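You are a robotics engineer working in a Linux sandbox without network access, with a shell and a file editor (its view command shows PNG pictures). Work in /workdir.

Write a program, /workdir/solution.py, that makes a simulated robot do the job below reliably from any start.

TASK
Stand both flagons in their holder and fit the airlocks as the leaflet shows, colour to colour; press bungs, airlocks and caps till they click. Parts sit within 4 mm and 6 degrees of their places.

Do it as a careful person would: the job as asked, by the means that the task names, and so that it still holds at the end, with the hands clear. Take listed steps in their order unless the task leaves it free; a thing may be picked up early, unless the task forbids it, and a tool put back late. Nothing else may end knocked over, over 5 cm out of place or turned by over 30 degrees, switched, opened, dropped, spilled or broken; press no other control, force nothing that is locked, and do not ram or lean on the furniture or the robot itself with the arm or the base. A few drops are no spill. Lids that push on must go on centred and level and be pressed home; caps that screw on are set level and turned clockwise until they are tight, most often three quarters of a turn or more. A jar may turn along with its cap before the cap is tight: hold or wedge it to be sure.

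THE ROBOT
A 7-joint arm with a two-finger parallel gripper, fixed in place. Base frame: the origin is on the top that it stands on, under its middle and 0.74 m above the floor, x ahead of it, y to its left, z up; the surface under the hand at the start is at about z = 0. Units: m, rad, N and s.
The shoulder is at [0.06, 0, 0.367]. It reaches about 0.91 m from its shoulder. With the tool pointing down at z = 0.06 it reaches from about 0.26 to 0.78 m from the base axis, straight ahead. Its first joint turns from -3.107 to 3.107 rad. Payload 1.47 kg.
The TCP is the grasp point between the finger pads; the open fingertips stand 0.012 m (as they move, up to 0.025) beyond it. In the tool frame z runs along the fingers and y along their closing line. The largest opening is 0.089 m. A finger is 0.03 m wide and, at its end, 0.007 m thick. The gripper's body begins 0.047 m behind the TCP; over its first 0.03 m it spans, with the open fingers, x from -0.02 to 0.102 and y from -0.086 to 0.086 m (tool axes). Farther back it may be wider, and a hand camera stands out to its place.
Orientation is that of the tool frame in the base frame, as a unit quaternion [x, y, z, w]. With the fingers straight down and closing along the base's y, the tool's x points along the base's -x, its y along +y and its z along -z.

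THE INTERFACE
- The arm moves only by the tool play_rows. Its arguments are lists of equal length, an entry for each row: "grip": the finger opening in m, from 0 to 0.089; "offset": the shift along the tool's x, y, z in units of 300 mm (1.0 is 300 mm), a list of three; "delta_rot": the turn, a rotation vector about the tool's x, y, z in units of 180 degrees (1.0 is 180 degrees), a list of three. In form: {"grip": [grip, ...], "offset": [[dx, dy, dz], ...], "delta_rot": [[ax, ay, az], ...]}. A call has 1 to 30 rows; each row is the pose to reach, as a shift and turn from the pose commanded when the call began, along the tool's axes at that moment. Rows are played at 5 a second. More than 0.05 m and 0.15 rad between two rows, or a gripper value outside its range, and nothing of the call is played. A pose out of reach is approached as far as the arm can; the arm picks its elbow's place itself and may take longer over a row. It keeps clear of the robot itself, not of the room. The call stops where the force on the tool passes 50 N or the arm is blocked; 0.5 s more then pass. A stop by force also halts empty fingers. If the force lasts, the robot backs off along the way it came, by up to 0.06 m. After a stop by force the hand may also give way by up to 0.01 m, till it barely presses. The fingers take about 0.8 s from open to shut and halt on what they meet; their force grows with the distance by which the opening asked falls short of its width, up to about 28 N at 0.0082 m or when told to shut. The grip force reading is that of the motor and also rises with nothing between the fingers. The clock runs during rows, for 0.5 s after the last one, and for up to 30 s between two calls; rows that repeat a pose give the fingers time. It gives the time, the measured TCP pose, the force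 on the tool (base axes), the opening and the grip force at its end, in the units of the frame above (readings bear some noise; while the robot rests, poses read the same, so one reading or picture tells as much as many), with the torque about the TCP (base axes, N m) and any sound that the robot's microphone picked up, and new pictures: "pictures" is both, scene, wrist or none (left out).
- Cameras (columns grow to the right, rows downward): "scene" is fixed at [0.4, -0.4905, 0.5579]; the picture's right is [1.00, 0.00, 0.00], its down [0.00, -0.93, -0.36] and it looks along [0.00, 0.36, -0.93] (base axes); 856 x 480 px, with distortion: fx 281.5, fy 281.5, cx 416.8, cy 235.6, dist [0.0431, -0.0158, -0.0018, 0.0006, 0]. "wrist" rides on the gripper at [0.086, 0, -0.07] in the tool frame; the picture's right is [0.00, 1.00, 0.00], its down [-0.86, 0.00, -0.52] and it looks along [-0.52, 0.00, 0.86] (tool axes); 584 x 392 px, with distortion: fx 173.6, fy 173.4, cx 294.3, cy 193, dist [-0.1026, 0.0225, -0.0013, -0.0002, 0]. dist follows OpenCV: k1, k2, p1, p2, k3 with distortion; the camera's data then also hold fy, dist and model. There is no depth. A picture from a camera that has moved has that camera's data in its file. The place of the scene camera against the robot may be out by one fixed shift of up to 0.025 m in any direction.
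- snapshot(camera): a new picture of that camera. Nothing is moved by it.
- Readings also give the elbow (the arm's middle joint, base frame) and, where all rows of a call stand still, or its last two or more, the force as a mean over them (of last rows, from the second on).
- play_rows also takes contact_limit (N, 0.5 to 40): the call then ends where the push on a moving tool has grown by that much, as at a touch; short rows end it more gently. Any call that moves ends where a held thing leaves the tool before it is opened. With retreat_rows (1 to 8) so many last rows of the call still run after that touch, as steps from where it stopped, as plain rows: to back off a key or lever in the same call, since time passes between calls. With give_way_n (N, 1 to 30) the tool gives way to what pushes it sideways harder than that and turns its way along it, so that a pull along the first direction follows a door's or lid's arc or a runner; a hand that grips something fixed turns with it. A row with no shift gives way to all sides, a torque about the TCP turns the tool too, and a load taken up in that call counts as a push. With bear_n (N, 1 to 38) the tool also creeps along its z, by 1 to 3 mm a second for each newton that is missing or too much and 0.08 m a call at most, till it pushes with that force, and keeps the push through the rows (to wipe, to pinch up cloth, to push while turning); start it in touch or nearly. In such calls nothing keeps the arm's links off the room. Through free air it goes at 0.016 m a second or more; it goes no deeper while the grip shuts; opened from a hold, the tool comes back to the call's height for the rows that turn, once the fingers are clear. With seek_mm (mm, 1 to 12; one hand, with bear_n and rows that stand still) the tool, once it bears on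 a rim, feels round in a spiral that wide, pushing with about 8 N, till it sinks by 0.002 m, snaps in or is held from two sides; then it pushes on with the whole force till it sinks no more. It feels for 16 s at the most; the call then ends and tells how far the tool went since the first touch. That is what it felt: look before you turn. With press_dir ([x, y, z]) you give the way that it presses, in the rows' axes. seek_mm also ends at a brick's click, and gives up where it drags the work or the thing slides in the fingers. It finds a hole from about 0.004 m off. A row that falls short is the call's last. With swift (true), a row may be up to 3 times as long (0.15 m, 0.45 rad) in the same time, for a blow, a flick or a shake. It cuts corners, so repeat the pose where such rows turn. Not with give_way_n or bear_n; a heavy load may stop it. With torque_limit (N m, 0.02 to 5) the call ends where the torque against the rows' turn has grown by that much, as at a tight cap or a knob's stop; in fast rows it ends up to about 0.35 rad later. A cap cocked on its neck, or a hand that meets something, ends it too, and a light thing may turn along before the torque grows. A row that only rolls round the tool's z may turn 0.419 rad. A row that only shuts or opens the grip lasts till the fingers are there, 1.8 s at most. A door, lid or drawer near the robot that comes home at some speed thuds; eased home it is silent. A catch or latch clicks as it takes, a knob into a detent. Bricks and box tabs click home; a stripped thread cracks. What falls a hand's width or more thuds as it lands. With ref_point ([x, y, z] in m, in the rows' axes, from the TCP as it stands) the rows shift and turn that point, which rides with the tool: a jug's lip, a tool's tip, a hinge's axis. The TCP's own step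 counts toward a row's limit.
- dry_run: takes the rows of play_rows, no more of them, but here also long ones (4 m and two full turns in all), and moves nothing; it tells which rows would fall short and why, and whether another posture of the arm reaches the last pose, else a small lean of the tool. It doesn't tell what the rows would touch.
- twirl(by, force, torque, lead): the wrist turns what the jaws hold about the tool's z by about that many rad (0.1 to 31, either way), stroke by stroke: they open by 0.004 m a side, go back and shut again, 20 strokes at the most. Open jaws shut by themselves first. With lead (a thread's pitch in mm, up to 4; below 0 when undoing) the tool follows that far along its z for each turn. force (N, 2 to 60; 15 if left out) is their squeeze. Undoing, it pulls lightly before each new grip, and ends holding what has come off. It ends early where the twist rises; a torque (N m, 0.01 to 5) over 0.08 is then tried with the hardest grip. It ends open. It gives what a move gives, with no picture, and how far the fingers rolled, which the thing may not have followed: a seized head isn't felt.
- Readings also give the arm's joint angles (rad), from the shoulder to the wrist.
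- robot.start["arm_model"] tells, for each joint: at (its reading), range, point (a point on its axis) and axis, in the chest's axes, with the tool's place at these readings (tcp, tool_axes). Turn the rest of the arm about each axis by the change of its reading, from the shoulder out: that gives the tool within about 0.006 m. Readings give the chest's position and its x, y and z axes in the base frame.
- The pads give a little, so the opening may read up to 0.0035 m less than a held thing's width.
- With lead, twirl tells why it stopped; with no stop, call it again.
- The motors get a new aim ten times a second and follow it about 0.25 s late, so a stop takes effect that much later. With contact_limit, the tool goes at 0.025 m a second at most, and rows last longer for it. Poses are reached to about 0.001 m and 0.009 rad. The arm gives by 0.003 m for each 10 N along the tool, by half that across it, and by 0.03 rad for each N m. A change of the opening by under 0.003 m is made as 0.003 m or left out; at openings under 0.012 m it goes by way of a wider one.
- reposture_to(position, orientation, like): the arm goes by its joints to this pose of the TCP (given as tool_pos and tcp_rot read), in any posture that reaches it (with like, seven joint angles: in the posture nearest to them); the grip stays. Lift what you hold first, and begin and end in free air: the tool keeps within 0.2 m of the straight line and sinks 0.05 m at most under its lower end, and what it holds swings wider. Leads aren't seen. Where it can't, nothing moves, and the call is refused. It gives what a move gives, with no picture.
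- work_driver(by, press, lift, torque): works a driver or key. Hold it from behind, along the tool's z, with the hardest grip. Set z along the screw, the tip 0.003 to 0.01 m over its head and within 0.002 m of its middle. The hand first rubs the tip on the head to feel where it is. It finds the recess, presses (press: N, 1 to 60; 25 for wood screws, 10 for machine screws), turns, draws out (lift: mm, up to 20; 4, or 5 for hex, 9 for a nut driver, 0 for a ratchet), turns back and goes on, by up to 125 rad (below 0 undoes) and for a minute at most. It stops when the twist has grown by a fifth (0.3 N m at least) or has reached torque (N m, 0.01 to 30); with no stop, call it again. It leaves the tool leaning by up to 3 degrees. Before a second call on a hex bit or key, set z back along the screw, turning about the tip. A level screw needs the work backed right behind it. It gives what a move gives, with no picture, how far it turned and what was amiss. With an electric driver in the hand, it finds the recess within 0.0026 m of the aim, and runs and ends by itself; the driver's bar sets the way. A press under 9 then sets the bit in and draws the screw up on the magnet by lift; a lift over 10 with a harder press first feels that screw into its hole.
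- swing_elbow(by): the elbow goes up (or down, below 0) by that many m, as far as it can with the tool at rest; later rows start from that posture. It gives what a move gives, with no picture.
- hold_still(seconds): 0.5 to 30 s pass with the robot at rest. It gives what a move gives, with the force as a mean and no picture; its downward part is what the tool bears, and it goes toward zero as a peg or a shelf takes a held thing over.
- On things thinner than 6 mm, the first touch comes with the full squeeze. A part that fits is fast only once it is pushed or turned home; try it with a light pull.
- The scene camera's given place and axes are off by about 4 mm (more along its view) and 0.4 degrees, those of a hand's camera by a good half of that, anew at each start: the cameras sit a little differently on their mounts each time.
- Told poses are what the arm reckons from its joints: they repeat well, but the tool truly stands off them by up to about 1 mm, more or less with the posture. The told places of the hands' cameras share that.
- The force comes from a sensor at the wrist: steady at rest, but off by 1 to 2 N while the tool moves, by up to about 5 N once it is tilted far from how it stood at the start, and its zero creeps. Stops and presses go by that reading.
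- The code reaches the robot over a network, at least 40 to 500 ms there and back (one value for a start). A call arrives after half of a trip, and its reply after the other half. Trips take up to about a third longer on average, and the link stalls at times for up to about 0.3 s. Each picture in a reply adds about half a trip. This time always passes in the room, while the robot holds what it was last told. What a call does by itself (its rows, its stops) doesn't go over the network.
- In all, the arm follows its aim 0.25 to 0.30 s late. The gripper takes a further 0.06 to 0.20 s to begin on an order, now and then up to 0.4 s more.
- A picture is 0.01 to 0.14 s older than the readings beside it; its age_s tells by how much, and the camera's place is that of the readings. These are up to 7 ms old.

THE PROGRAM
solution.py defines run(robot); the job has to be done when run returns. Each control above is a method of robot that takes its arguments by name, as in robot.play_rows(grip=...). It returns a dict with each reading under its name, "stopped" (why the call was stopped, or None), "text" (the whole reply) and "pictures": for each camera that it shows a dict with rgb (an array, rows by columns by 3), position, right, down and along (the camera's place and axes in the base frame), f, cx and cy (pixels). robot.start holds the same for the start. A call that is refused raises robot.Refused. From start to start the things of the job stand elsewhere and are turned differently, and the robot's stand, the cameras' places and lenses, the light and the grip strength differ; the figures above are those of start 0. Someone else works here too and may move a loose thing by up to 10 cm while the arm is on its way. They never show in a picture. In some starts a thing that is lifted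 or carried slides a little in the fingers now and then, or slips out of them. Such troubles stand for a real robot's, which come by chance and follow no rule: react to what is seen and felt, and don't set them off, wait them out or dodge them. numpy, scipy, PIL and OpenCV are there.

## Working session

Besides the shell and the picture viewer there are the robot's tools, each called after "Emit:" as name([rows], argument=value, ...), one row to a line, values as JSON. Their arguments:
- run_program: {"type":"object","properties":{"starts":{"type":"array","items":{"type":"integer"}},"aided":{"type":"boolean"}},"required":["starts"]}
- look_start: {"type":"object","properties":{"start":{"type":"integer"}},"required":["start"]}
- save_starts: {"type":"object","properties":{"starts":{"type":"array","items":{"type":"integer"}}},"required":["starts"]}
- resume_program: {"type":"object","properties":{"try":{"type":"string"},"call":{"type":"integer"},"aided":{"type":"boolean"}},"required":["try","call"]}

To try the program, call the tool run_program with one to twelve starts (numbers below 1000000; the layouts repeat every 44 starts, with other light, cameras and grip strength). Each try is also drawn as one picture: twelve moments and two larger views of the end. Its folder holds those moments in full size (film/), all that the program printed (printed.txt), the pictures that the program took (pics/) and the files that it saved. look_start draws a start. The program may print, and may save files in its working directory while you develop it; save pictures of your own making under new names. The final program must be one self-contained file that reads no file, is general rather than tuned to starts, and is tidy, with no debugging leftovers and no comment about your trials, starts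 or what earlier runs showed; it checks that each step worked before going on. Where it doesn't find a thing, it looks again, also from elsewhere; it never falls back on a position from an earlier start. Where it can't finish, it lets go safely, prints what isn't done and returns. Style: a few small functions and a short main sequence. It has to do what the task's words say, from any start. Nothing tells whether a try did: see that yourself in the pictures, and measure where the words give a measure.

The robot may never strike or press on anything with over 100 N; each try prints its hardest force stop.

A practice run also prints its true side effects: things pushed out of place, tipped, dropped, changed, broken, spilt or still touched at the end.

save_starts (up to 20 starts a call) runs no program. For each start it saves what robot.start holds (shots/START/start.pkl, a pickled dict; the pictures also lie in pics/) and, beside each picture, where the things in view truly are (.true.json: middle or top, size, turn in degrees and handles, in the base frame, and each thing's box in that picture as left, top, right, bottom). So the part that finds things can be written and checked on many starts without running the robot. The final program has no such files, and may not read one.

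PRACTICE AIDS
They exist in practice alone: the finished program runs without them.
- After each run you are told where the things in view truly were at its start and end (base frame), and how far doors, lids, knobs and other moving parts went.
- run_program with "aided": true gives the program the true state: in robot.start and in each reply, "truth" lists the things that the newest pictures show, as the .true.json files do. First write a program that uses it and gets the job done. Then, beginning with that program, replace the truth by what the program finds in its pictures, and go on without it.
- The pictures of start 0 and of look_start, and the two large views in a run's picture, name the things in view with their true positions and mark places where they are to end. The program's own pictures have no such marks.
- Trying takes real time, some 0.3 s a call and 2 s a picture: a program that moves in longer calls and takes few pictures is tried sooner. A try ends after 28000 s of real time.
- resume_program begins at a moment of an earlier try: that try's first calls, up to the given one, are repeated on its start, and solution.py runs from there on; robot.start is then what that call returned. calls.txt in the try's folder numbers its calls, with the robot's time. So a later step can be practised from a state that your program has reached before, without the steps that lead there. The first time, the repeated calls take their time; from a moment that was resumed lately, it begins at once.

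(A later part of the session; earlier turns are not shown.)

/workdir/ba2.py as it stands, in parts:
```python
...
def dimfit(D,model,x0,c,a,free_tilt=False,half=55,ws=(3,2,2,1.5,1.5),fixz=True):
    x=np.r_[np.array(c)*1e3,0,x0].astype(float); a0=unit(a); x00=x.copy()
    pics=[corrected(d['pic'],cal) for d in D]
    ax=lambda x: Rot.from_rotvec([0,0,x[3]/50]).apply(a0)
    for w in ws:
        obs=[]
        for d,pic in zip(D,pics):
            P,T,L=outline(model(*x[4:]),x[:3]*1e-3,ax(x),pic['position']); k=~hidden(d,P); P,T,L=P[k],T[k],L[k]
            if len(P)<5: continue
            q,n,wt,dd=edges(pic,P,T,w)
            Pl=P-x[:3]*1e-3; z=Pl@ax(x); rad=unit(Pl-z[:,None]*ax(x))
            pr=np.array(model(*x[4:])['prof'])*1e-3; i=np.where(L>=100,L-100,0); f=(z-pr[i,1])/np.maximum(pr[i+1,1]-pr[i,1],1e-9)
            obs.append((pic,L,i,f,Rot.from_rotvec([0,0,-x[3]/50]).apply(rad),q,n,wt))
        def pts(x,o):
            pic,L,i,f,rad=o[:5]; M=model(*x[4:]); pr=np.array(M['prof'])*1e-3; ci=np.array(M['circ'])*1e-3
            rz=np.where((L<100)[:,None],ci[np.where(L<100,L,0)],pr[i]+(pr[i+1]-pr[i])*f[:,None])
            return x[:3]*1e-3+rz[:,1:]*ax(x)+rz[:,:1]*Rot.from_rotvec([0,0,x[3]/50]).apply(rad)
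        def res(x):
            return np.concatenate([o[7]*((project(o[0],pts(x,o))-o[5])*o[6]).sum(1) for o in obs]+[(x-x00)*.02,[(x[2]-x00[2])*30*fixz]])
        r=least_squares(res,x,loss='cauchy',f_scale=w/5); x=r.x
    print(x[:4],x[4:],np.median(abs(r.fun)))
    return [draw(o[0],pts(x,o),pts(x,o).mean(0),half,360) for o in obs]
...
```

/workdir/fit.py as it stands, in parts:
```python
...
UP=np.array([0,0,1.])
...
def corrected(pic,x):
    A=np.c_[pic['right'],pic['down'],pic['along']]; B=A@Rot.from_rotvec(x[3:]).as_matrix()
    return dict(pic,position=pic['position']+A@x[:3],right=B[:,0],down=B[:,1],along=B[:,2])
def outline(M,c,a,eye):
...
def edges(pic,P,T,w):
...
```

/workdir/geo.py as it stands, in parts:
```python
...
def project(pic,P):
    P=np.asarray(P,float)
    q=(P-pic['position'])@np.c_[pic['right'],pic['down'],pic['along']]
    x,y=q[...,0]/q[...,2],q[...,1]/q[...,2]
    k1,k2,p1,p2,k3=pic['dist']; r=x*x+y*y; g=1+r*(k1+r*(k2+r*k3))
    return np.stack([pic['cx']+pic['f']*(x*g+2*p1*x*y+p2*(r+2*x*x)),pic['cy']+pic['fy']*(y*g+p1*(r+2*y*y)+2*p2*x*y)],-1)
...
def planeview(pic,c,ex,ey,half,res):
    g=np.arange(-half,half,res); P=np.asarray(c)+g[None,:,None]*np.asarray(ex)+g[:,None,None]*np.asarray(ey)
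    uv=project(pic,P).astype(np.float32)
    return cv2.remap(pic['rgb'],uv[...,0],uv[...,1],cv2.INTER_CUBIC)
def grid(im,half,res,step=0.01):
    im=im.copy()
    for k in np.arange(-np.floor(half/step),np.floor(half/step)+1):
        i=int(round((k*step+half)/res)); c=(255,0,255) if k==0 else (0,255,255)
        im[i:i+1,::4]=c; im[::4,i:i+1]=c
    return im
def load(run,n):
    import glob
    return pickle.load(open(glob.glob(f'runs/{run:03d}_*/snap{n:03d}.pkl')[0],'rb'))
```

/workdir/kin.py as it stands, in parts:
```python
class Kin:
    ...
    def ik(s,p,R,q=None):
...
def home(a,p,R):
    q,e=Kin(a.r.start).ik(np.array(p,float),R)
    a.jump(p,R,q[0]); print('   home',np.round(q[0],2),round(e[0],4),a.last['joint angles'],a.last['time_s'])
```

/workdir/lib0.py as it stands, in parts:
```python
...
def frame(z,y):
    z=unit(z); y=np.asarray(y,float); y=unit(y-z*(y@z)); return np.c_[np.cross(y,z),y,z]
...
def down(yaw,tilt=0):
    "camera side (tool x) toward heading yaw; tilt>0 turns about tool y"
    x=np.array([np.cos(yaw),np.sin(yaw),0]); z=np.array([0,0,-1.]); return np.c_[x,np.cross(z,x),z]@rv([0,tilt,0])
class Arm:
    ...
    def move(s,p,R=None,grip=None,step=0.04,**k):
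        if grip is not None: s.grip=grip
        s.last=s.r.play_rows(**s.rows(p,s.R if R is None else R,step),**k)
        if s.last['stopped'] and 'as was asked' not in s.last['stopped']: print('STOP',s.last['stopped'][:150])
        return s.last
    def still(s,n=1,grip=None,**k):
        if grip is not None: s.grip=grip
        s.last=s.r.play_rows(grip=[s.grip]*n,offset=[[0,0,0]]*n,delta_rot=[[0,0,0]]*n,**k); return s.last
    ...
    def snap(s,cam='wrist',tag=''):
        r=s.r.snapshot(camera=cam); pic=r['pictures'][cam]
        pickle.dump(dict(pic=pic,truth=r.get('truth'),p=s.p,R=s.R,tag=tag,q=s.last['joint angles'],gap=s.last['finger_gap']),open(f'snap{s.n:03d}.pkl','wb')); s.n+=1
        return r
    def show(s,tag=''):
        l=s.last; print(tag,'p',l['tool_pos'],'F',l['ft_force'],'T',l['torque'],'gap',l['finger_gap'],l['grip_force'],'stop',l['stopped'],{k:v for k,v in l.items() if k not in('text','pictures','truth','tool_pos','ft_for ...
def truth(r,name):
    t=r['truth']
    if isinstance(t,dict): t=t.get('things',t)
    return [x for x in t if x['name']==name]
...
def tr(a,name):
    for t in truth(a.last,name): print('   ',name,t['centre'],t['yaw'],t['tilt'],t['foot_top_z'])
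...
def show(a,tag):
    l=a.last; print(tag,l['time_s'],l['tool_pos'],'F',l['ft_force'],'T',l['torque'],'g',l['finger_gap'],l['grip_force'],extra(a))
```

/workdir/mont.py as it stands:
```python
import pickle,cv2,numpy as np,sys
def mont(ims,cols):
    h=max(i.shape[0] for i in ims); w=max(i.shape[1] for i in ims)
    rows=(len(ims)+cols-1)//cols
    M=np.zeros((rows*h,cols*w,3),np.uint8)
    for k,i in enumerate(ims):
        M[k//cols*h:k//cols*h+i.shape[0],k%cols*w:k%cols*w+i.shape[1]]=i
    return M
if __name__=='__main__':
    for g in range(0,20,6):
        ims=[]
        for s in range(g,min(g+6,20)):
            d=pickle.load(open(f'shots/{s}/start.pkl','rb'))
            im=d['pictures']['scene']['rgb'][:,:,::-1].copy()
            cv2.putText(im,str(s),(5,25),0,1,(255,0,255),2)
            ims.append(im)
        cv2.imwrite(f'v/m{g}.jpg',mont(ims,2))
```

View /workdir/v/a.jpg

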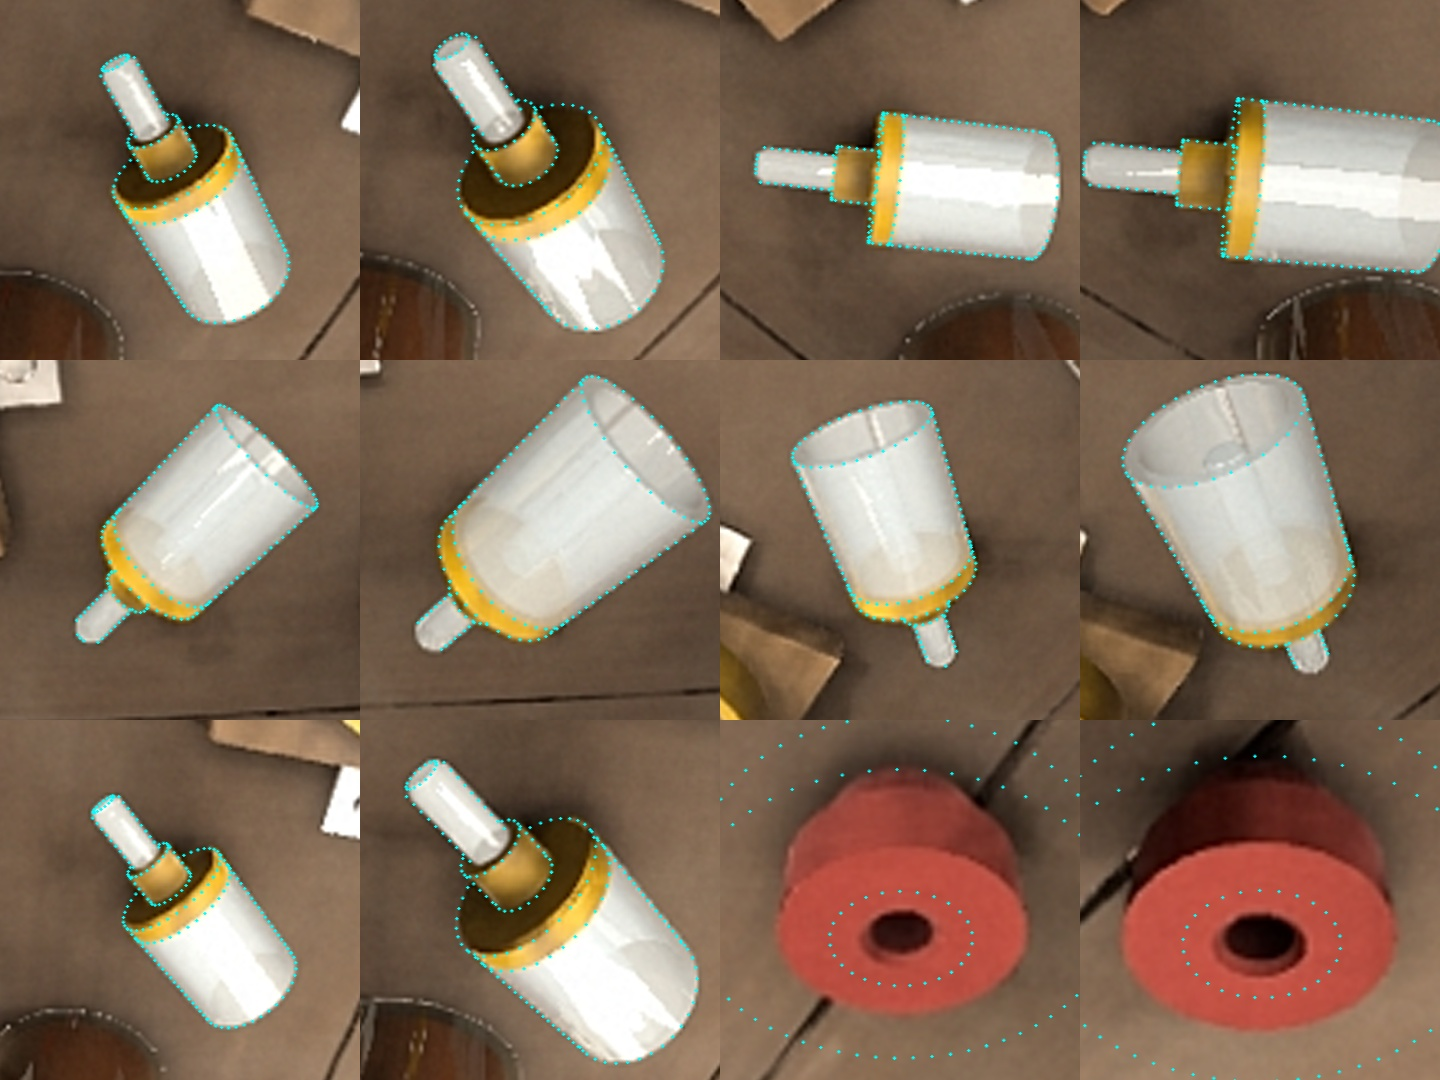

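```bash
cd /workdir; python3 - <<'E'
from ba2 import *
ims=[]
B=lambda R,zt,rh,zf,r1,r0: dict(prof=[(r0,0),(r1,zf),(R,zf),(R,zt)],circ=[(R,zt),(rh,zt),(R,zf),(r0,0)])
for ws in ((3,),(3,2)):
    dimfit([load(6,n) for n in range(30,38)],B,[18.5,27,6.5,14,15,14],[.543,-.044,0],UP,half=40,ws=ws)
d=load(6,31); pic=corrected(d['pic'],cal)
P,T,L=outline(B(18.5,27,6.5,14,15,14),np.array([.543,-.044,0]),UP,pic['position'])
q,n,wt,dd=edges(pic,P,T,3); print(L,dd,wt)
E
```

```text
[543.67 -43.39   0.     4.24] [18.61 26.96  6.18 13.8  44.22 12.48] 0.1560540481229255
[543.7  -43.37  -0.    -1.61] [18.69 26.99  6.3  13.89 15.   14.  ] 0.1318693809514368
[  0   0   0   0   0   0   0   0   0   0   0   0   0   0   0   0   0   0   0   0   0   0   0   0   0   0   0   0   0   0   0   0   0   0   0   0   0   0   0   1   1   1   1   1   1   1   1   1   1
   1   1   1   1   1   1   1   1   1   1   1   2   2   2   2   2   2   2   2   2   2   2   2   2   2   2   2   2   2   2   3   3   3   3   3   3   3   3   3   3   3   3   3   3   3 100 100 102 102
 102 102 102 102 102 102 102 102 102 102] [-0.7  -0.72 -0.88 -0.95 -1.14 -1.39 -1.45 -0.2  -1.07 -1.38 -1.51 -1.4  -0.78 -0.89 -0.46 -0.31 -0.19 -0.27 -0.1   0.48  0.49  0.62  0.66  0.77  0.89  1.1   1.22  1.53  1.64  1.45  1.41  0.99  1.4
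 -4.88  0.11  0.31  0.19 -0.06 -0.43 -0.8  -1.41 -2.12 -2.59  2.13  2.62 -1.8  -1.32 -0.43 -0.15  0.25  0.52 -2.71 -2.34 -2.21 -1.96 -1.66 -0.89 -0.31 -0.4  -0.59 -0.4  -0.63 -0.83 -0.33 -0.38 -1.2
 -1.54 -1.56 -1.57 -1.39  1.68  1.52  1.21  0.78  0.72  0.79  1.46 -0.22 -0.36  0.61  0.25  1.39  0.13  1.41  1.05  2.27 -1.04  0.48 -1.   -0.46 -2.01 -0.42 -2.3  -2.77 -0.97 -1.61 -1.57 -1.45 -1.57
 -1.38 -0.95 -2.21 -1.71 -1.45 -1.78 -1.57 -0.72 -0.45] [0.89 0.95 0.97 0.98 0.98 0.98 0.98 0.89 0.79 0.72 0.69 0.72 0.96 0.72 0.69 0.69 0.7  0.7  0.71 0.73 0.75 0.75 0.8  0.79 0.77 0.71 0.71 0.7  0.71 0.66 0.66 0.66 0.65 0.   0.14 0.73 0.88 0.85 0.86
 0.99 0.98 0.96 0.91 0.03 0.04 0.57 0.59 0.56 0.64 0.75 0.76 0.96 0.97 0.97 0.97 0.96 0.96 0.98 0.98 0.99 0.73 0.79 0.53 0.2  0.39 0.41 0.48 0.73 0.88 0.88 0.81 0.78 0.75 0.84 0.8  0.61 0.49 0.16
 0.54 0.37 0.19 0.8  0.37 0.41 0.39 0.42 0.4  0.4  0.46 0.25 0.6  0.46 0.65 0.62 0.37 0.48 0.89 0.91 0.94 0.92 0.91 0.83 0.83 0.79 0.74 0.67 0.71 0.76]
```

```bash
cd /workdir
python3 - <<'E'
from ba2 import *
ims=[]
F=lambda R,zt,ri,rb,zb1,zb0,rl,zl: dict(prof=[(rl,0),(rl,zl),(rb-1,zb0-2),(rb,zb0),(rb,zb1),(R,zb1),(R,zt)],bore=[(0,0),(0,zb0-3),(ri,zb0-2),(ri,zt+1)],circ=[(R,zt),(ri,zt),(rb,zb1),(rb,zb0),(rl,zl)])
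ims+=dimfit([load(6,n) for n in range(10,16)]+[load(5,8),load(5,9)],F,[20,135,15.5,20,119,111,32,85],[.327,.066,0],UP,half=60,ws=(4,3,2,2,1.5,1.5))[-6:]
ims+=dimfit([load(6,n) for n in range(16,22)],F,[20,135,15.5,20,119,111,32,85],[.564,-.447,0],UP,half=60,ws=(4,3,2,2,1.5,1.5))
cv2.imwrite('v/a.jpg',mont(ims,4))
E
cat > exp.py <<'E'
def look(a,*names):
    a.last['truth']=a.snap(tag=' '.join(names))['truth']
    for n in names: tr(a,n)
def ctr(a,name): return np.array(truth(a.last,name)[0]['centre'])
def run(robot):
    a=Arm(robot); robot.start['arm_model']=MODEL
    K=Kin(robot.start)
    name='red airlock'; a.still(1,grip=.055)
    look(a,name); t=truth(a.last,name)[0]; ax=-np.array([np.cos(np.radians(t['yaw'])),np.sin(np.radians(t['yaw'])),0])
    g=np.array(t['centre'])+.012*ax
    R=frame([0,0,-1],np.cross([0,0,-1],-ax))
    print(R)
    home(a,g+[0,0,.2],R); a.move(g+[0,0,.1],R); look(a,name)
    a.move(g+[0,0,.01],R,step=.02); a.still(1,grip=0.); show(a,'grip'); look(a,name)
    a.move(g+[0,0,.25],R); look(a,name)
    f=np.array([.3935,-.1693,.16])
    h=np.radians(-25); z=np.array([np.cos(h),np.sin(h),0]); x=np.array([0,0,-1.]); R=np.c_[x,np.cross(z,x),z]
    p=f+[0,0,.049]-.01*z
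    home(a,p+[0,0,.08],R); show(a,'over'); look(a,name)
    a.move(p+[0,0,.01],R,step=.02); a.move(p+[0,0,.01],R); show(a,'near'); look(a,name,'red bung')
    for lim in (3,3,8,12,16,20,25):
        a.move(p-[0,0,.025],R,contact_limit=lim); show(a,f'push{lim}'); 
        if 'snap' in a.last['text']: break
    look(a,name)
    a.still(1,grip=.06); look(a,name); a.move(a.p+[0,0,.07],R); look(a,name,'red bung')
E
python3 -c "
import pickle
print('MODEL=',pickle.load(open('shots/1/start.pkl','rb'))['arm_model'])" > model1.py
cat lib0.py kin.py model1.py exp.py > solution.py
```

```text
[327.68  65.11  -0.    37.3 ] [ 30.12 135.51  20.28  31.32 123.31 109.92  47.87  77.6 ] 0.052198830620727804
[ 564.61 -447.7    -0.     -6.45] [ 23.2  134.41  15.49  21.54 116.9  100.38  42.77  78.77] 0.06944538674882583
```

View /workdir/v/a.jpg

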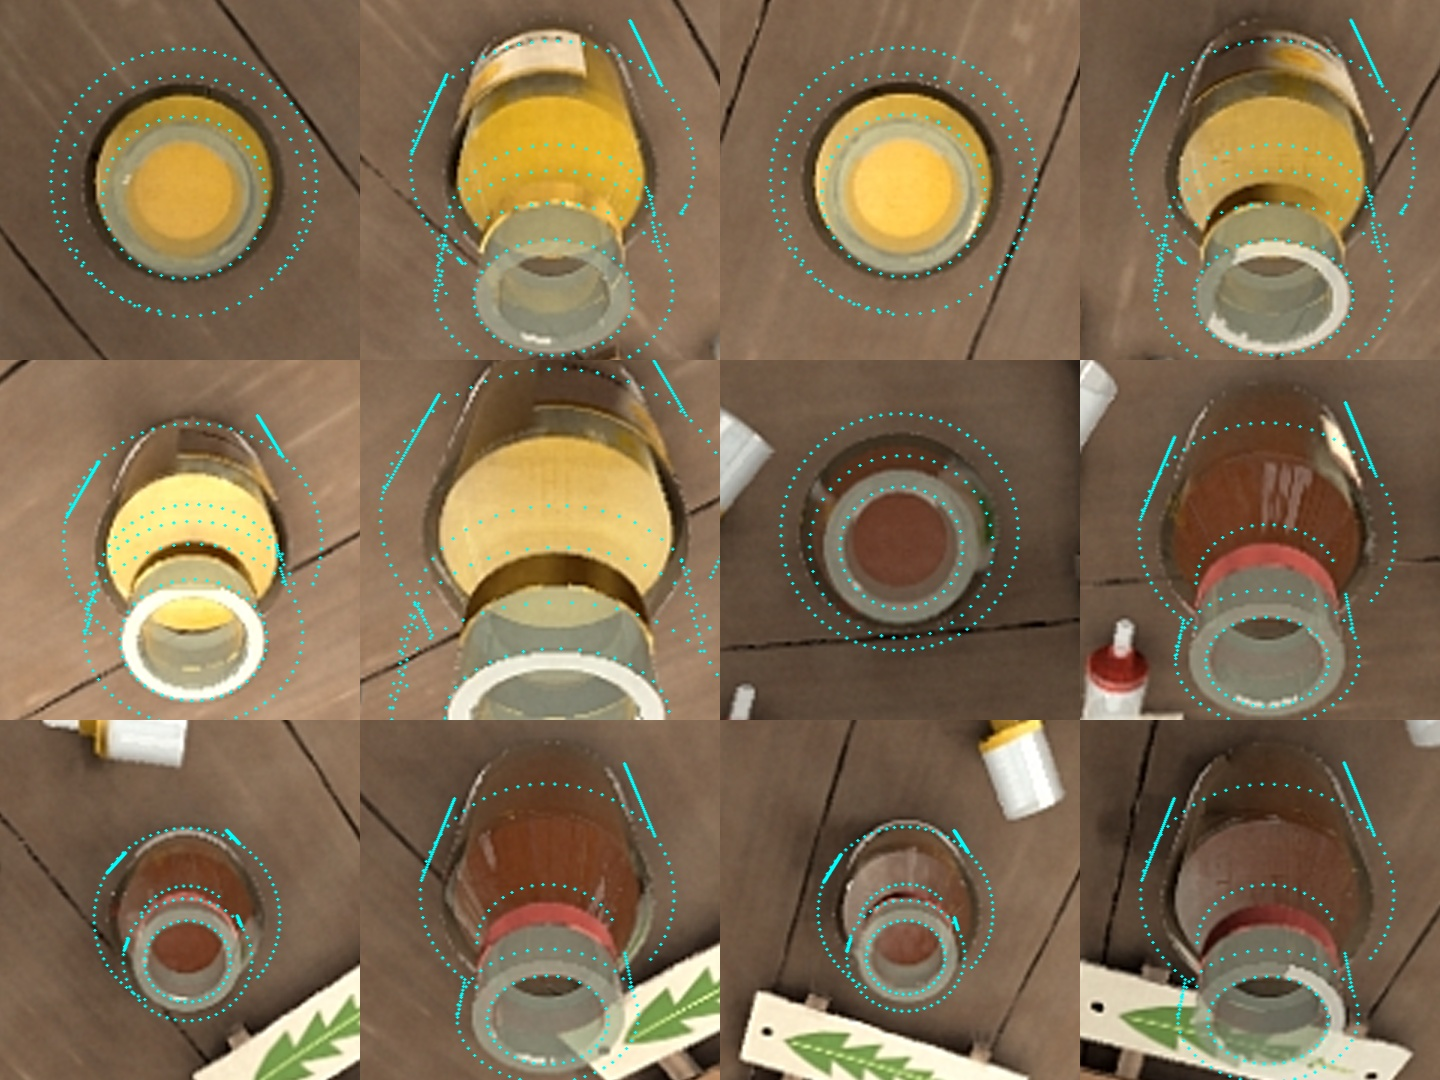

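```bash
cd /workdir; sed -i 's/\[(x\[2\]-x00\[2\])\*30\*fixz\]/[(x[2]-x00[2])*30*fixz]/; s/x\[3\]\/50/x[3]\/50*(a0[2]<.9)/g' ba2.py; python3 - <<'E'
from ba2 import *
ims=[]
F=lambda R,zt,ri,rb,zb1,zb0,rl,zl: dict(prof=[(rl,0),(rl,zl),(rb-1,zb0-2),(rb,zb0),(rb,zb1),(R,zb1),(R,zt)],bore=[(0,0),(0,zb0-3),(ri,zb0-2),(ri,zt+1)],circ=[(R,zt),(ri,zt),(rb,zb1),(rb,zb0),(rl,zl)])
ims+=dimfit([load(6,n) for n in range(10,16)]+[load(5,8),load(5,9)],F,[20,135,15.5,20,119,111,32,85],[.327,.066,0],UP,half=60,ws=(4,3,2,2,1.5,1.5))[-4:]
ims+=dimfit([load(6,n) for n in range(16,22)],F,[20,135,15.5,20,119,111,32,85],[.564,-.447,0],UP,half=60,ws=(4,3,2,2,1.5,1.5))[-4:]
B=lambda R,zt,rh,Rf,zf,r1,r0: dict(prof=[(r0,0),(r1,zf),(Rf,zf),(R,zt)],circ=[(R,zt),(rh,zt),(Rf,zf),(r0,0)])
ims+=dimfit([load(6,n) for n in range(30,38)]+[load(5,1),load(5,3)],B,[18.5,27,6.5,18.5,14,14,13],[.543,-.044,0],UP,half=40)[-4:]
cv2.imwrite('v/a.jpg',mont(ims,4))
E
```

```text
[327.58  65.04  -0.    -0.  ] [ 19.51 135.64  15.46  20.15 120.17 109.97  31.46  78.3 ] 0.20792992226706855
[ 564.69 -447.2    -0.      0.  ] [ 19.57 134.23  14.56  20.11 119.03 108.99  34.8   81.66] 0.25838686124647525
[543.67 -43.39   1.88   0.  ] [18.55 25.04  6.29 18.66 12.18 18.59 13.16] 0.11922031238229161
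```

View /workdir/v/a.jpg

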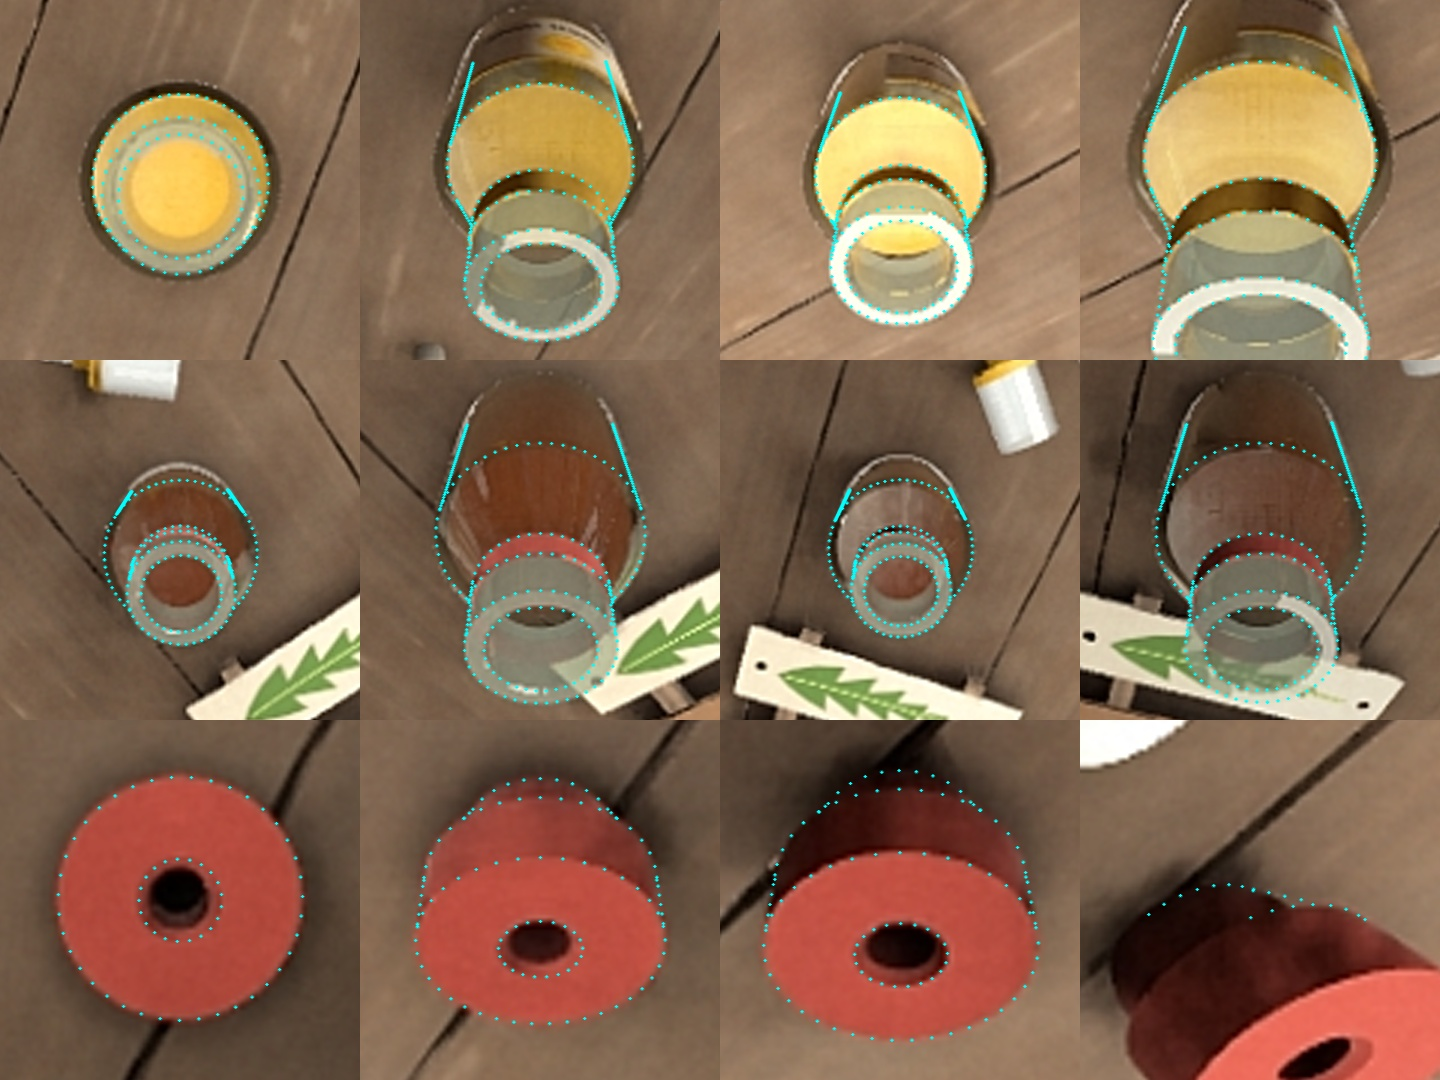

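Emit:
resume_program(try="runs/009_start1", call=57, aided=true)

```text
start 1: the program crashed; ended at 88 s after 11 calls; force stops 2, the hardest at 58 N; side effects: brew root lock is still touched; picture: runs/010_start1/film.png
truly, at the start (base frame, m): flower brew flagon middle [0.326, 0.065, 0.068], turned -130.0 degrees; airlock bell middle [0.65, -0.234, 0.016], turned -179.0 degrees; root brew flagon middle [0.563, -0.448, 0.068], turned 35.0 degrees; airlock bell middle [0.467, -0.086, 0.016], turned 64.0 degrees; yellow bung middle [0.62, -0.165, 0.014], turned -82.0 degrees; yellow airlock middle [0.515, -0.363, 0.017], turned -179.0 degrees; yellow airlock cap middle [0.508, -0.157, 0.006], turned 74.0 degrees; red bung middle [0.543, -0.044, 0.014], turned -126.0 degrees; red airlock middle [0.419, -0.458, 0.017], turned 25.0 degrees; red airlock cap middle [0.262, -0.244, 0.006], turned -139.0 degrees
truly, at the end (base frame, m): flower brew flagon middle [0.481, -0.258, 0.08], turned -130.0 degrees; airlock bell middle [0.65, -0.234, 0.016], turned -179.0 degrees; root brew flagon middle [0.393, -0.169, 0.08], turned 33.0 degrees; airlock bell middle [0.467, -0.086, 0.016], turned 64.0 degrees; yellow bung middle [0.712, -0.162, 0.014], turned -82.0 degrees; yellow airlock middle [0.515, -0.363, 0.017], turned -179.0 degrees; yellow airlock cap middle [0.508, -0.157, 0.006], turned 74.0 degrees; red bung middle [0.393, -0.169, 0.147], turned -128.0 degrees; red airlock middle [0.421, -0.458, 0.258], turned -41.0 degrees; red airlock cap middle [0.262, -0.244, 0.006], turned -139.0 degrees; airlock leaflet middle [0.184, -0.432, 0.133], turned 134.0 degrees; airlock block middle [0.349, -0.302, 0.017], turned 135.0 degrees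; leaf blotter middle [0.675, -0.516, 0.016], turned -135.0 degrees; short slatted rest middle [0.706, -0.546, 0.007], turned 135.0 degrees; corrugated card middle [0.736, -0.576, 0.016], turned -135.0 degrees
    red airlock [0.419, -0.458, 0.017] 25.0 90 [0.0, 0.034]
[[ 0.90630779  0.42261826  0.        ]
 [ 0.42261826 -0.90630779  0.        ]
 [ 0.          0.         -1.        ]]
   home [-0.93  0.48  0.    1.73  0.    0.94 -1.36] 0.0 [-0.93, 0.482, 0.003, 1.719, 0.0, 0.946, -1.365] 81.7
    red airlock [0.419, -0.458, 0.017] 25.0 90 [0.0, 0.034]
grip 86.0 [0.4081, -0.4628, 0.0262] F [0.4, -0.1, 0.4] T [0.01, 0.06, -0.01] g 0.0335 28.8 mean force: [0.25, -0.06, 0.19] | stops so far: 2, the hardest at 58 N
    red airlock [0.419, -0.457, 0.017] -64.0 90 [0.0, 0.034]
    red airlock [0.421, -0.458, 0.258] -43.0 90 [0.24, 0.275]
Traceback (most recent call last):
  File "solution.py", line 109, in run
    home(a,p+[0,0,.08],R); show(a,'over'); look(a,name)
    ~~~~^^^^^^^^^^^^^^^^^
  File "solution.py", line 89, in home
    a.jump(p,R,q[0]); print('   home',np.round(q[0],2),round(e[0],4),a.last['joint angles'],a.last['time_s'])
    ~~~~~~^^^^^^^^^^
  File "solution.py", line 34, in jump
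    s.last=s.r.reposture_to(position=list(map(float,p)),orientation=Rot.from_matrix(R).as_quat().tolist(),**k); return s.last
           ~~~~~~~~~~~~~~~~^^^^^^^^^^^^^^^^^^^^^^^^^^^^^^^^^^^^^^^^^^^^^^^^^^^^^^^^^^^^^^^^^^^^^^^^^^^^^^^^^^^
Refused: it found no way there; nothing moved
```

```bash
cd /workdir
python3 - <<'E'
from fit import *
from mont import mont
ims=[]
for s in (0,4,7,2,9,8):
    p=pickle.load(open(f'shots/{s}/start.pkl','rb'))['pictures']['scene']
    ims.append(grid(planeview(p,[0,0,.1],[1,0,0],[0,-1,0],.25,.00115),.25,.00115,.05)[:,:,::-1])
for n in (41,43):
    d=load(6,n); pic=d['pic']; R=d['R']; p=d['p']
    im=pic['rgb'][:,:,::-1].copy(); im=cv2.resize(im,None,fx=1.5,fy=1.5,interpolation=cv2.INTER_CUBIC)
    for P in ([0,0,0],[.086,0,-.07],[0,0,-.15],[0,0,-.047],[0,.0445,.012],[0,-.0445,.012],[-.06,0,-.11]):
        u=project(pic,p+R@P)*1.5; cv2.circle(im,tuple(int(x) for x in u),3,(255,0,255),-1)
    ims.append(im[:435,50:485])
cv2.imwrite('v/a.jpg',mont(ims,4))
ims=[]
for s in (0,3,5,8):
    d=pickle.load(open(f'shots/{s}/start.pkl','rb')); pic=d['pictures']['scene']; R=Rot.from_quat(d['tcp_rot']).as_matrix(); p=np.array(d['tool_pos'])
    print(s,R.T@(pic['position']-p))
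    ims.append(grid(planeview(pic,p+R@[0,0,-.08],R[:,0],R[:,2],.14,.00065),.14,.00065,.02)[:,:,::-1])
cv2.imwrite('v/b.jpg',mont(ims,4))
E
```

```text
0 [ 0.0461 -0.2114 -0.2347]
3 [ 0.22590338  0.42518994 -0.20535169]
5 [ 0.23562633  0.38707203 -0.2449    ]
8 [ 0.18960227  0.64081297 -0.20522821]
```

View /workdir/v/a.jpg

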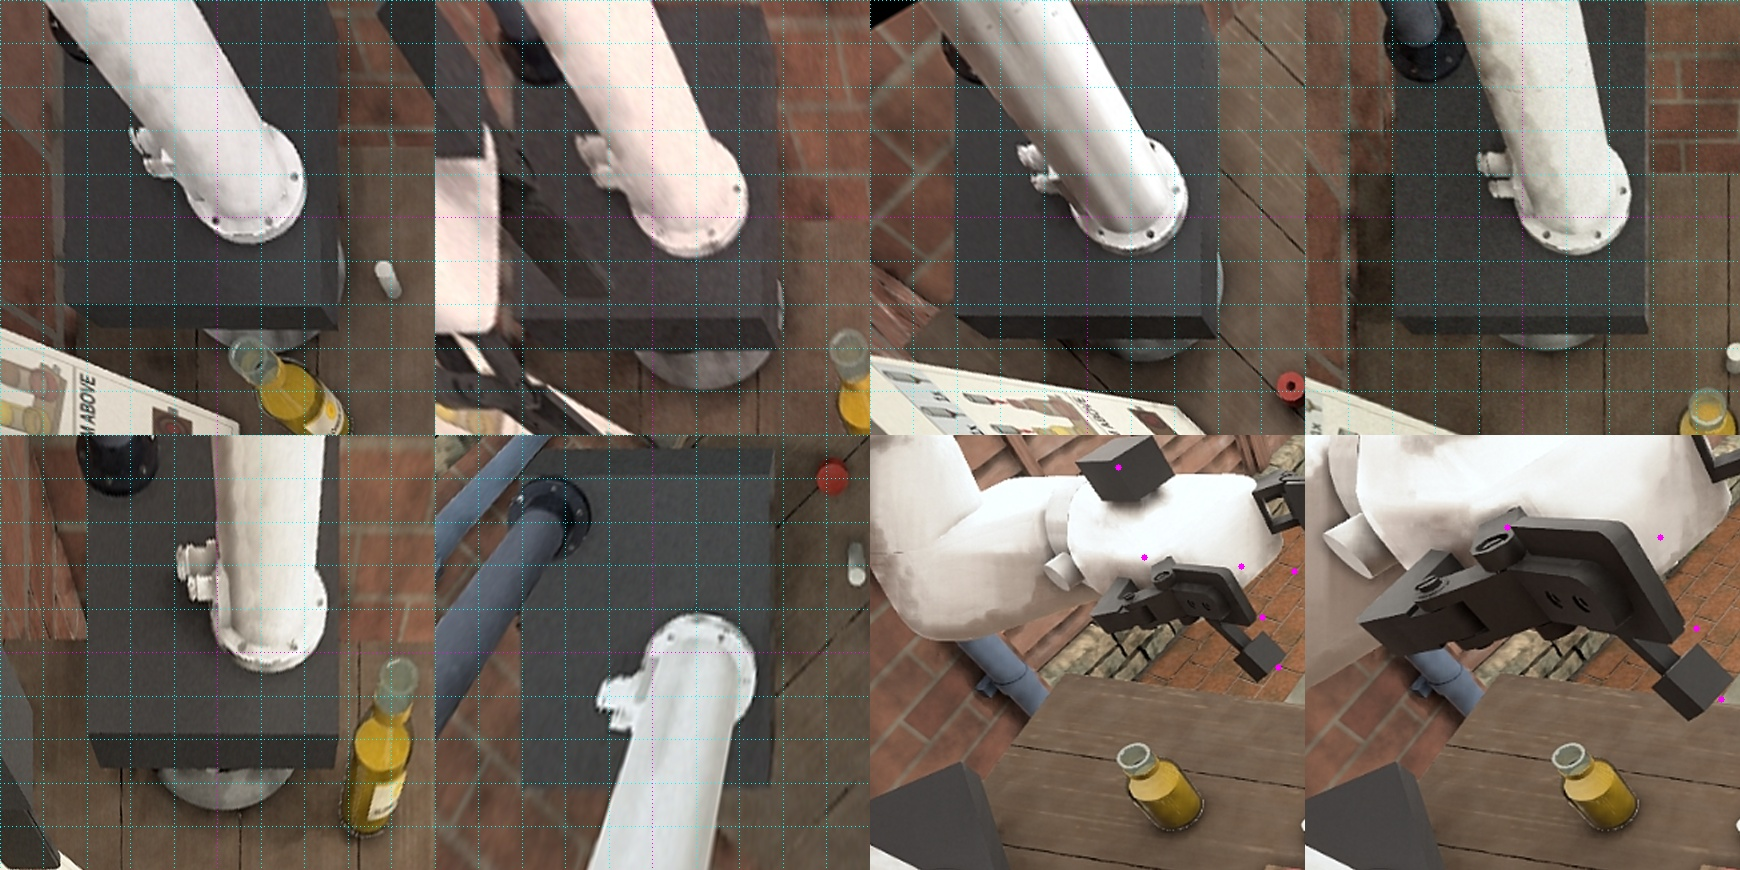

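View /workdir/v/b.jpg

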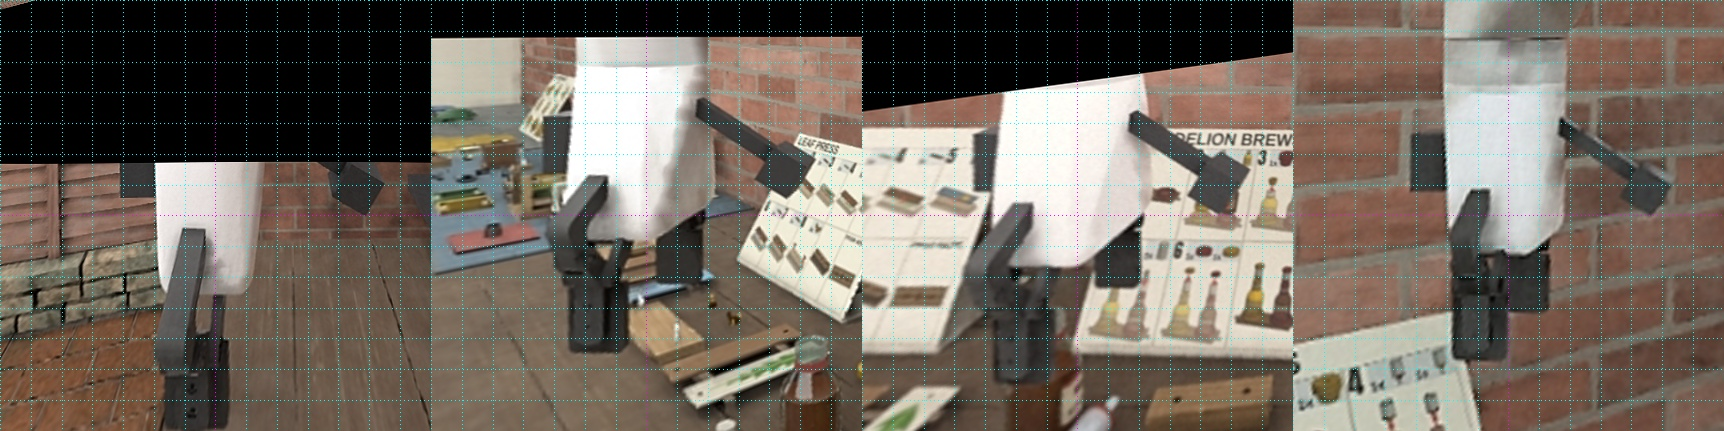

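```bash
cd /workdir
cat > exp.py <<'E'
def look(a,*names):
    a.last['truth']=a.snap(tag=' '.join(names))['truth']
    for n in names: tr(a,n)
def ctr(a,name): return np.array(truth(a.last,name)[0]['centre'])
def run(robot):
    a=Arm(robot); robot.start['arm_model']=MODEL; a.grip=0.
    name='red airlock'
    f=np.array([.3935,-.1693,.16])
    h=np.radians(-110); z=np.array([np.cos(h),np.sin(h),0]); x=np.array([0,0,-1.]); R=np.c_[x,np.cross(z,x),z]
    p=f+[0,0,.049]-.01*z
    home(a,[.45,-.17,.33],down(h+np.pi+np.pi,-.8))
    home(a,p+[0,0,.08],R); show(a,'over'); look(a,name)
    a.move(p+[0,0,.01],R,step=.02); a.move(p+[0,0,.01],R); show(a,'near'); look(a,name,'red bung')
    print('R',a.R.round(3))
E
cat lib0.py kin.py model1.py exp.py > solution.py; python3 - <<'E'
exec(open('/workdir/solution.py').read())
K=Kin({'arm_model':MODEL,'chest position':[0,0,.367]})
np.set_printoptions(precision=2,suppress=True,linewidth=200)
f=np.array([.3935,-.1693,.21])
for sg in (-1,1):
  for h in np.radians(np.arange(-180,180,30)):
    z=np.array([np.cos(h),np.sin(h),0]); x=np.array([0,0,sg]); R=np.c_[x,np.cross(z,x),z]
    q,e=K.ik(f,R); print(sg,round(np.degrees(h)),q[0],e.round(3))
for r in (.1,.12,.15,.18,.2,.7,.72,.74,.76,.78,.8,.83):
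    print(r,[ (t,K.ik(np.array([.06+r,0,.03]),down(0,np.radians(t)))[1].round(3)[0].item()) for t in (-30,-15,0,15,30,45)],K.ik(np.array([.06+r,0,.03]),down(0))[0][0])
print(down(np.radians(-110),-.8), down(np.radians(-110),.8))
E
```

```text
-1 -180 [-0.25  1.13  0.    1.14 -0.38  2.4  -0.28] [0.]
-1 -150 [-0.04  0.91  0.    1.58 -0.67  2.11 -0.39] [0.]
-1 -120 [ 0.13  0.68  0.    2.03 -0.96  1.83 -0.35] [0.]
-1 -90 [ 0.24  0.48  0.    2.46 -1.34  1.62 -0.2 ] [0.]
-1 -60 [ 0.21  0.32  0.    2.83 -1.89  1.57  0.01] [0.]
-1 -30 [-0.24  1.33  0.    3.03  0.57 -1.66 -2.61] [0.41]
-1 0 [-1.11  0.29  0.    2.9   2.03  1.6  -0.05] [0.]
-1 30 [-1.19  0.44  0.    2.54  1.43  1.59  0.16] [0.]
-1 60 [-1.1   0.64  0.    2.12  1.03  1.78  0.32] [0.]
-1 90 [-0.94  0.86  0.    1.67  0.73  2.05  0.39] [0.]
-1 120 [-0.74  1.09  0.    1.23  0.44  2.35  0.32] [0.]
-1 150 [-0.5   1.23  0.    0.94  0.05  2.54  0.04] [0.]
1 -180 [-0.25  1.13  0.    1.14 -0.38  2.4   2.86] [0.]
1 -150 [-0.04  0.91  0.    1.58 -0.67  2.11  2.75] [0.]
1 -120 [ 0.13  0.68  0.    2.03 -0.96  1.83  2.79] [0.]
1 -90 [ 0.24  0.48  0.    2.46 -1.34  1.62  2.94] [0.]
1 -60 [ 0.21  0.32  0.    2.83 -1.89  1.57 -3.13] [0.]
1 -30 [-0.24  1.33  0.    3.03  0.57 -1.66  0.53] [0.41]
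1 0 [-1.11  0.29  0.    2.9   2.03  1.6   3.09] [0.]
1 30 [-1.19  0.44  0.    2.54  1.43  1.59 -2.98] [0.]
1 60 [-1.1   0.64  0.    2.12  1.03  1.78 -2.82] [0.]
1 90 [-0.94  0.86  0.    1.67  0.73  2.05 -2.75] [0.]
1 120 [-0.74  1.09  0.    1.23  0.44  2.35 -2.82] [0.]
1 150 [-0.5   1.23  0.    0.94  0.05  2.54 -3.1 ] [0.]
0.1 [(-30, 0.0), (-15, 0.034), (0, 0.239), (15, 0.32), (30, 0.415), (45, 0.0)] [-0.   -2.02  0.    3.16  0.    2.22  0.  ]
0.12 [(-30, 0.0), (-15, 0.0), (0, 0.089), (15, 0.297), (30, 0.395), (45, 0.316)] [ 0.    0.45  0.    3.16 -0.   -0.6   0.  ]
0.15 [(-30, 0.0), (-15, 0.0), (0, 0.042), (15, 0.03), (30, 0.171), (45, 0.46)] [ 0.    0.39  0.    3.16 -0.   -0.47  0.  ]
0.18 [(-30, 0.0), (-15, 0.0), (0, 0.0), (15, 0.017), (30, 0.065), (45, 0.479)] [ 0.    0.34  0.    3.15 -0.   -0.35  0.  ]
0.2 [(-30, 0.0), (-15, 0.0), (0, 0.0), (15, 0.0), (30, 0.011), (45, 0.309)] [-0.    0.33  0.    3.09 -0.   -0.28  0.  ]
0.7 [(-30, 0.099), (-15, 0.039), (0, 0.0), (15, 0.0), (30, 0.0), (45, 0.0)] [-0.    1.28  0.    0.88  0.    0.99 -0.  ]
0.72 [(-30, 0.117), (-15, 0.06), (0, 0.001), (15, 0.0), (30, 0.0), (45, 0.0)] [-0.    1.53  0.    0.4   0.    1.21  0.  ]
0.74 [(-30, 0.135), (-15, 0.071), (0, 0.02), (15, 0.0), (30, 0.0), (45, 0.0)] [-0.    1.62  0.    0.23  0.    1.28  0.  ]
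0.76 [(-30, 0.152), (-15, 0.091), (0, 0.037), (15, 0.0), (30, 0.0), (45, 0.0)] [-0.    1.65  0.    0.17  0.    1.29  0.  ]
0.78 [(-30, 0.169), (-15, 0.11), (0, 0.052), (15, 0.005), (30, 0.0), (45, 0.0)] [-0.    1.67  0.    0.13  0.    1.28  0.  ]
0.8 [(-30, 0.186), (-15, 0.129), (0, 0.074), (15, 0.026), (30, 0.0), (45, 0.0)] [-0.    1.5   0.    0.45  0.    1.14  0.  ]
0.83 [(-30, 0.211), (-15, 0.157), (0, 0.096), (15, 0.052), (30, 0.012), (45, 0.0)] [-0.    1.39  0.    0.65  0.    1.02  0.  ]
[[-0.24 -0.94  0.25]
 [-0.65  0.34  0.67]
 [-0.72  0.   -0.7 ]] [[-0.24 -0.94 -0.25]
 [-0.65  0.34 -0.67]
 [ 0.72  0.   -0.7 ]]
```

```bash
cd /workdir; cat > exp.py <<'E'
def look(a,*names):
    a.last['truth']=a.snap(tag=' '.join(names))['truth']
    for n in names: tr(a,n)
def ctr(a,name): return np.array(truth(a.last,name)[0]['centre'])
def run(robot):
    a=Arm(robot); robot.start['arm_model']=MODEL; a.grip=0.
    name='red airlock'
    f=np.array([.3935,-.1693,.16])
    h=np.radians(-110); z=np.array([np.cos(h),np.sin(h),0]); x=np.array([0,0,-1.]); R=np.c_[x,np.cross(z,x),z]
    p=f+[0,0,.049]-.01*z
    home(a,[.45,-.17,.33],down(h,.8))
    home(a,p+[0,0,.08],R); show(a,'over'); look(a,name)
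    a.move(p+[0,0,.015],R,step=.02); a.move(p+[0,0,.015],R); show(a,'near'); look(a,name,'red bung')
    print('R',a.R.round(3))
    c=ctr(a,name); p=p+(ctr(a,'red bung')-c)*[1,1,0]
    a.move(p+[0,0,.005],R); show(a,'near')
    for lim in (3,3,8,12,16,20,25):
        a.move(p-[0,0,.025],R,contact_limit=lim); show(a,f'push{lim}'); look(a,name)
        if 'snap' in a.last['text']: break
    a.still(1,grip=.06); look(a,name); a.move(a.p+[0,0,.01]-.05*z,R); look(a,name,'red bung')
E
cat lib0.py kin.py model1.py exp.py > solution.py; cat runs/010_start1/calls.txt | tail -3
```

```text
65 86.1 s snapshot
66 88.1 s play_rows
67 88.2 s snapshot
```

Emit:
resume_program(try="runs/010_start1", call=67, aided=true)

```text
start 1: the program crashed; ended at 93 s after 2 calls; force stops 0; side effects: brew root lock is still touched; picture: runs/011_start1/film.png
truly, at the start (base frame, m): flower brew flagon middle [0.326, 0.065, 0.068], turned -130.0 degrees; airlock bell middle [0.65, -0.234, 0.016], turned -179.0 degrees; root brew flagon middle [0.563, -0.448, 0.068], turned 35.0 degrees; airlock bell middle [0.467, -0.086, 0.016], turned 64.0 degrees; yellow bung middle [0.62, -0.165, 0.014], turned -82.0 degrees; yellow airlock middle [0.515, -0.363, 0.017], turned -179.0 degrees; yellow airlock cap middle [0.508, -0.157, 0.006], turned 74.0 degrees; red bung middle [0.543, -0.044, 0.014], turned -126.0 degrees; red airlock middle [0.419, -0.458, 0.017], turned 25.0 degrees; red airlock cap middle [0.262, -0.244, 0.006], turned -139.0 degrees
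truly, at the end (base frame, m): flower brew flagon middle [0.481, -0.258, 0.08], turned -130.0 degrees; airlock bell middle [0.65, -0.234, 0.016], turned -179.0 degrees; root brew flagon middle [0.393, -0.169, 0.08], turned 33.0 degrees; airlock bell middle [0.467, -0.086, 0.016], turned 64.0 degrees; yellow bung middle [0.712, -0.162, 0.014], turned -82.0 degrees; yellow airlock middle [0.515, -0.363, 0.017], turned -179.0 degrees; yellow airlock cap middle [0.508, -0.157, 0.006], turned 74.0 degrees; red bung middle [0.393, -0.169, 0.147], turned -128.0 degrees; red airlock middle [0.445, -0.184, 0.333], turned 71.0 degrees; red airlock cap middle [0.262, -0.244, 0.006], turned -139.0 degrees; airlock block middle [0.349, -0.302, 0.017], turned 135.0 degrees; airlock leaflet middle [0.184, -0.432, 0.133], turned 134.0 degrees
   home [-0.03  0.01  0.    2.15 -0.77  1.37  2.2 ] 0.0 [-0.126, 0.002, 0.093, 2.155, -0.768, 1.365, 2.196] 93.1
Traceback (most recent call last):
  File "solution.py", line 102, in run
    home(a,p+[0,0,.08],R); show(a,'over'); look(a,name)
    ~~~~^^^^^^^^^^^^^^^^^
  File "solution.py", line 89, in home
    a.jump(p,R,q[0]); print('   home',np.round(q[0],2),round(e[0],4),a.last['joint angles'],a.last['time_s'])
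    ~~~~~~^^^^^^^^^^
  File "solution.py", line 34, in jump
    s.last=s.r.reposture_to(position=list(map(float,p)),orientation=Rot.from_matrix(R).as_quat().tolist(),**k); return s.last
           ~~~~~~~~~~~~~~~~^^^^^^^^^^^^^^^^^^^^^^^^^^^^^^^^^^^^^^^^^^^^^^^^^^^^^^^^^^^^^^^^^^^^^^^^^^^^^^^^^^^
Refused: it found no way there; nothing moved
```

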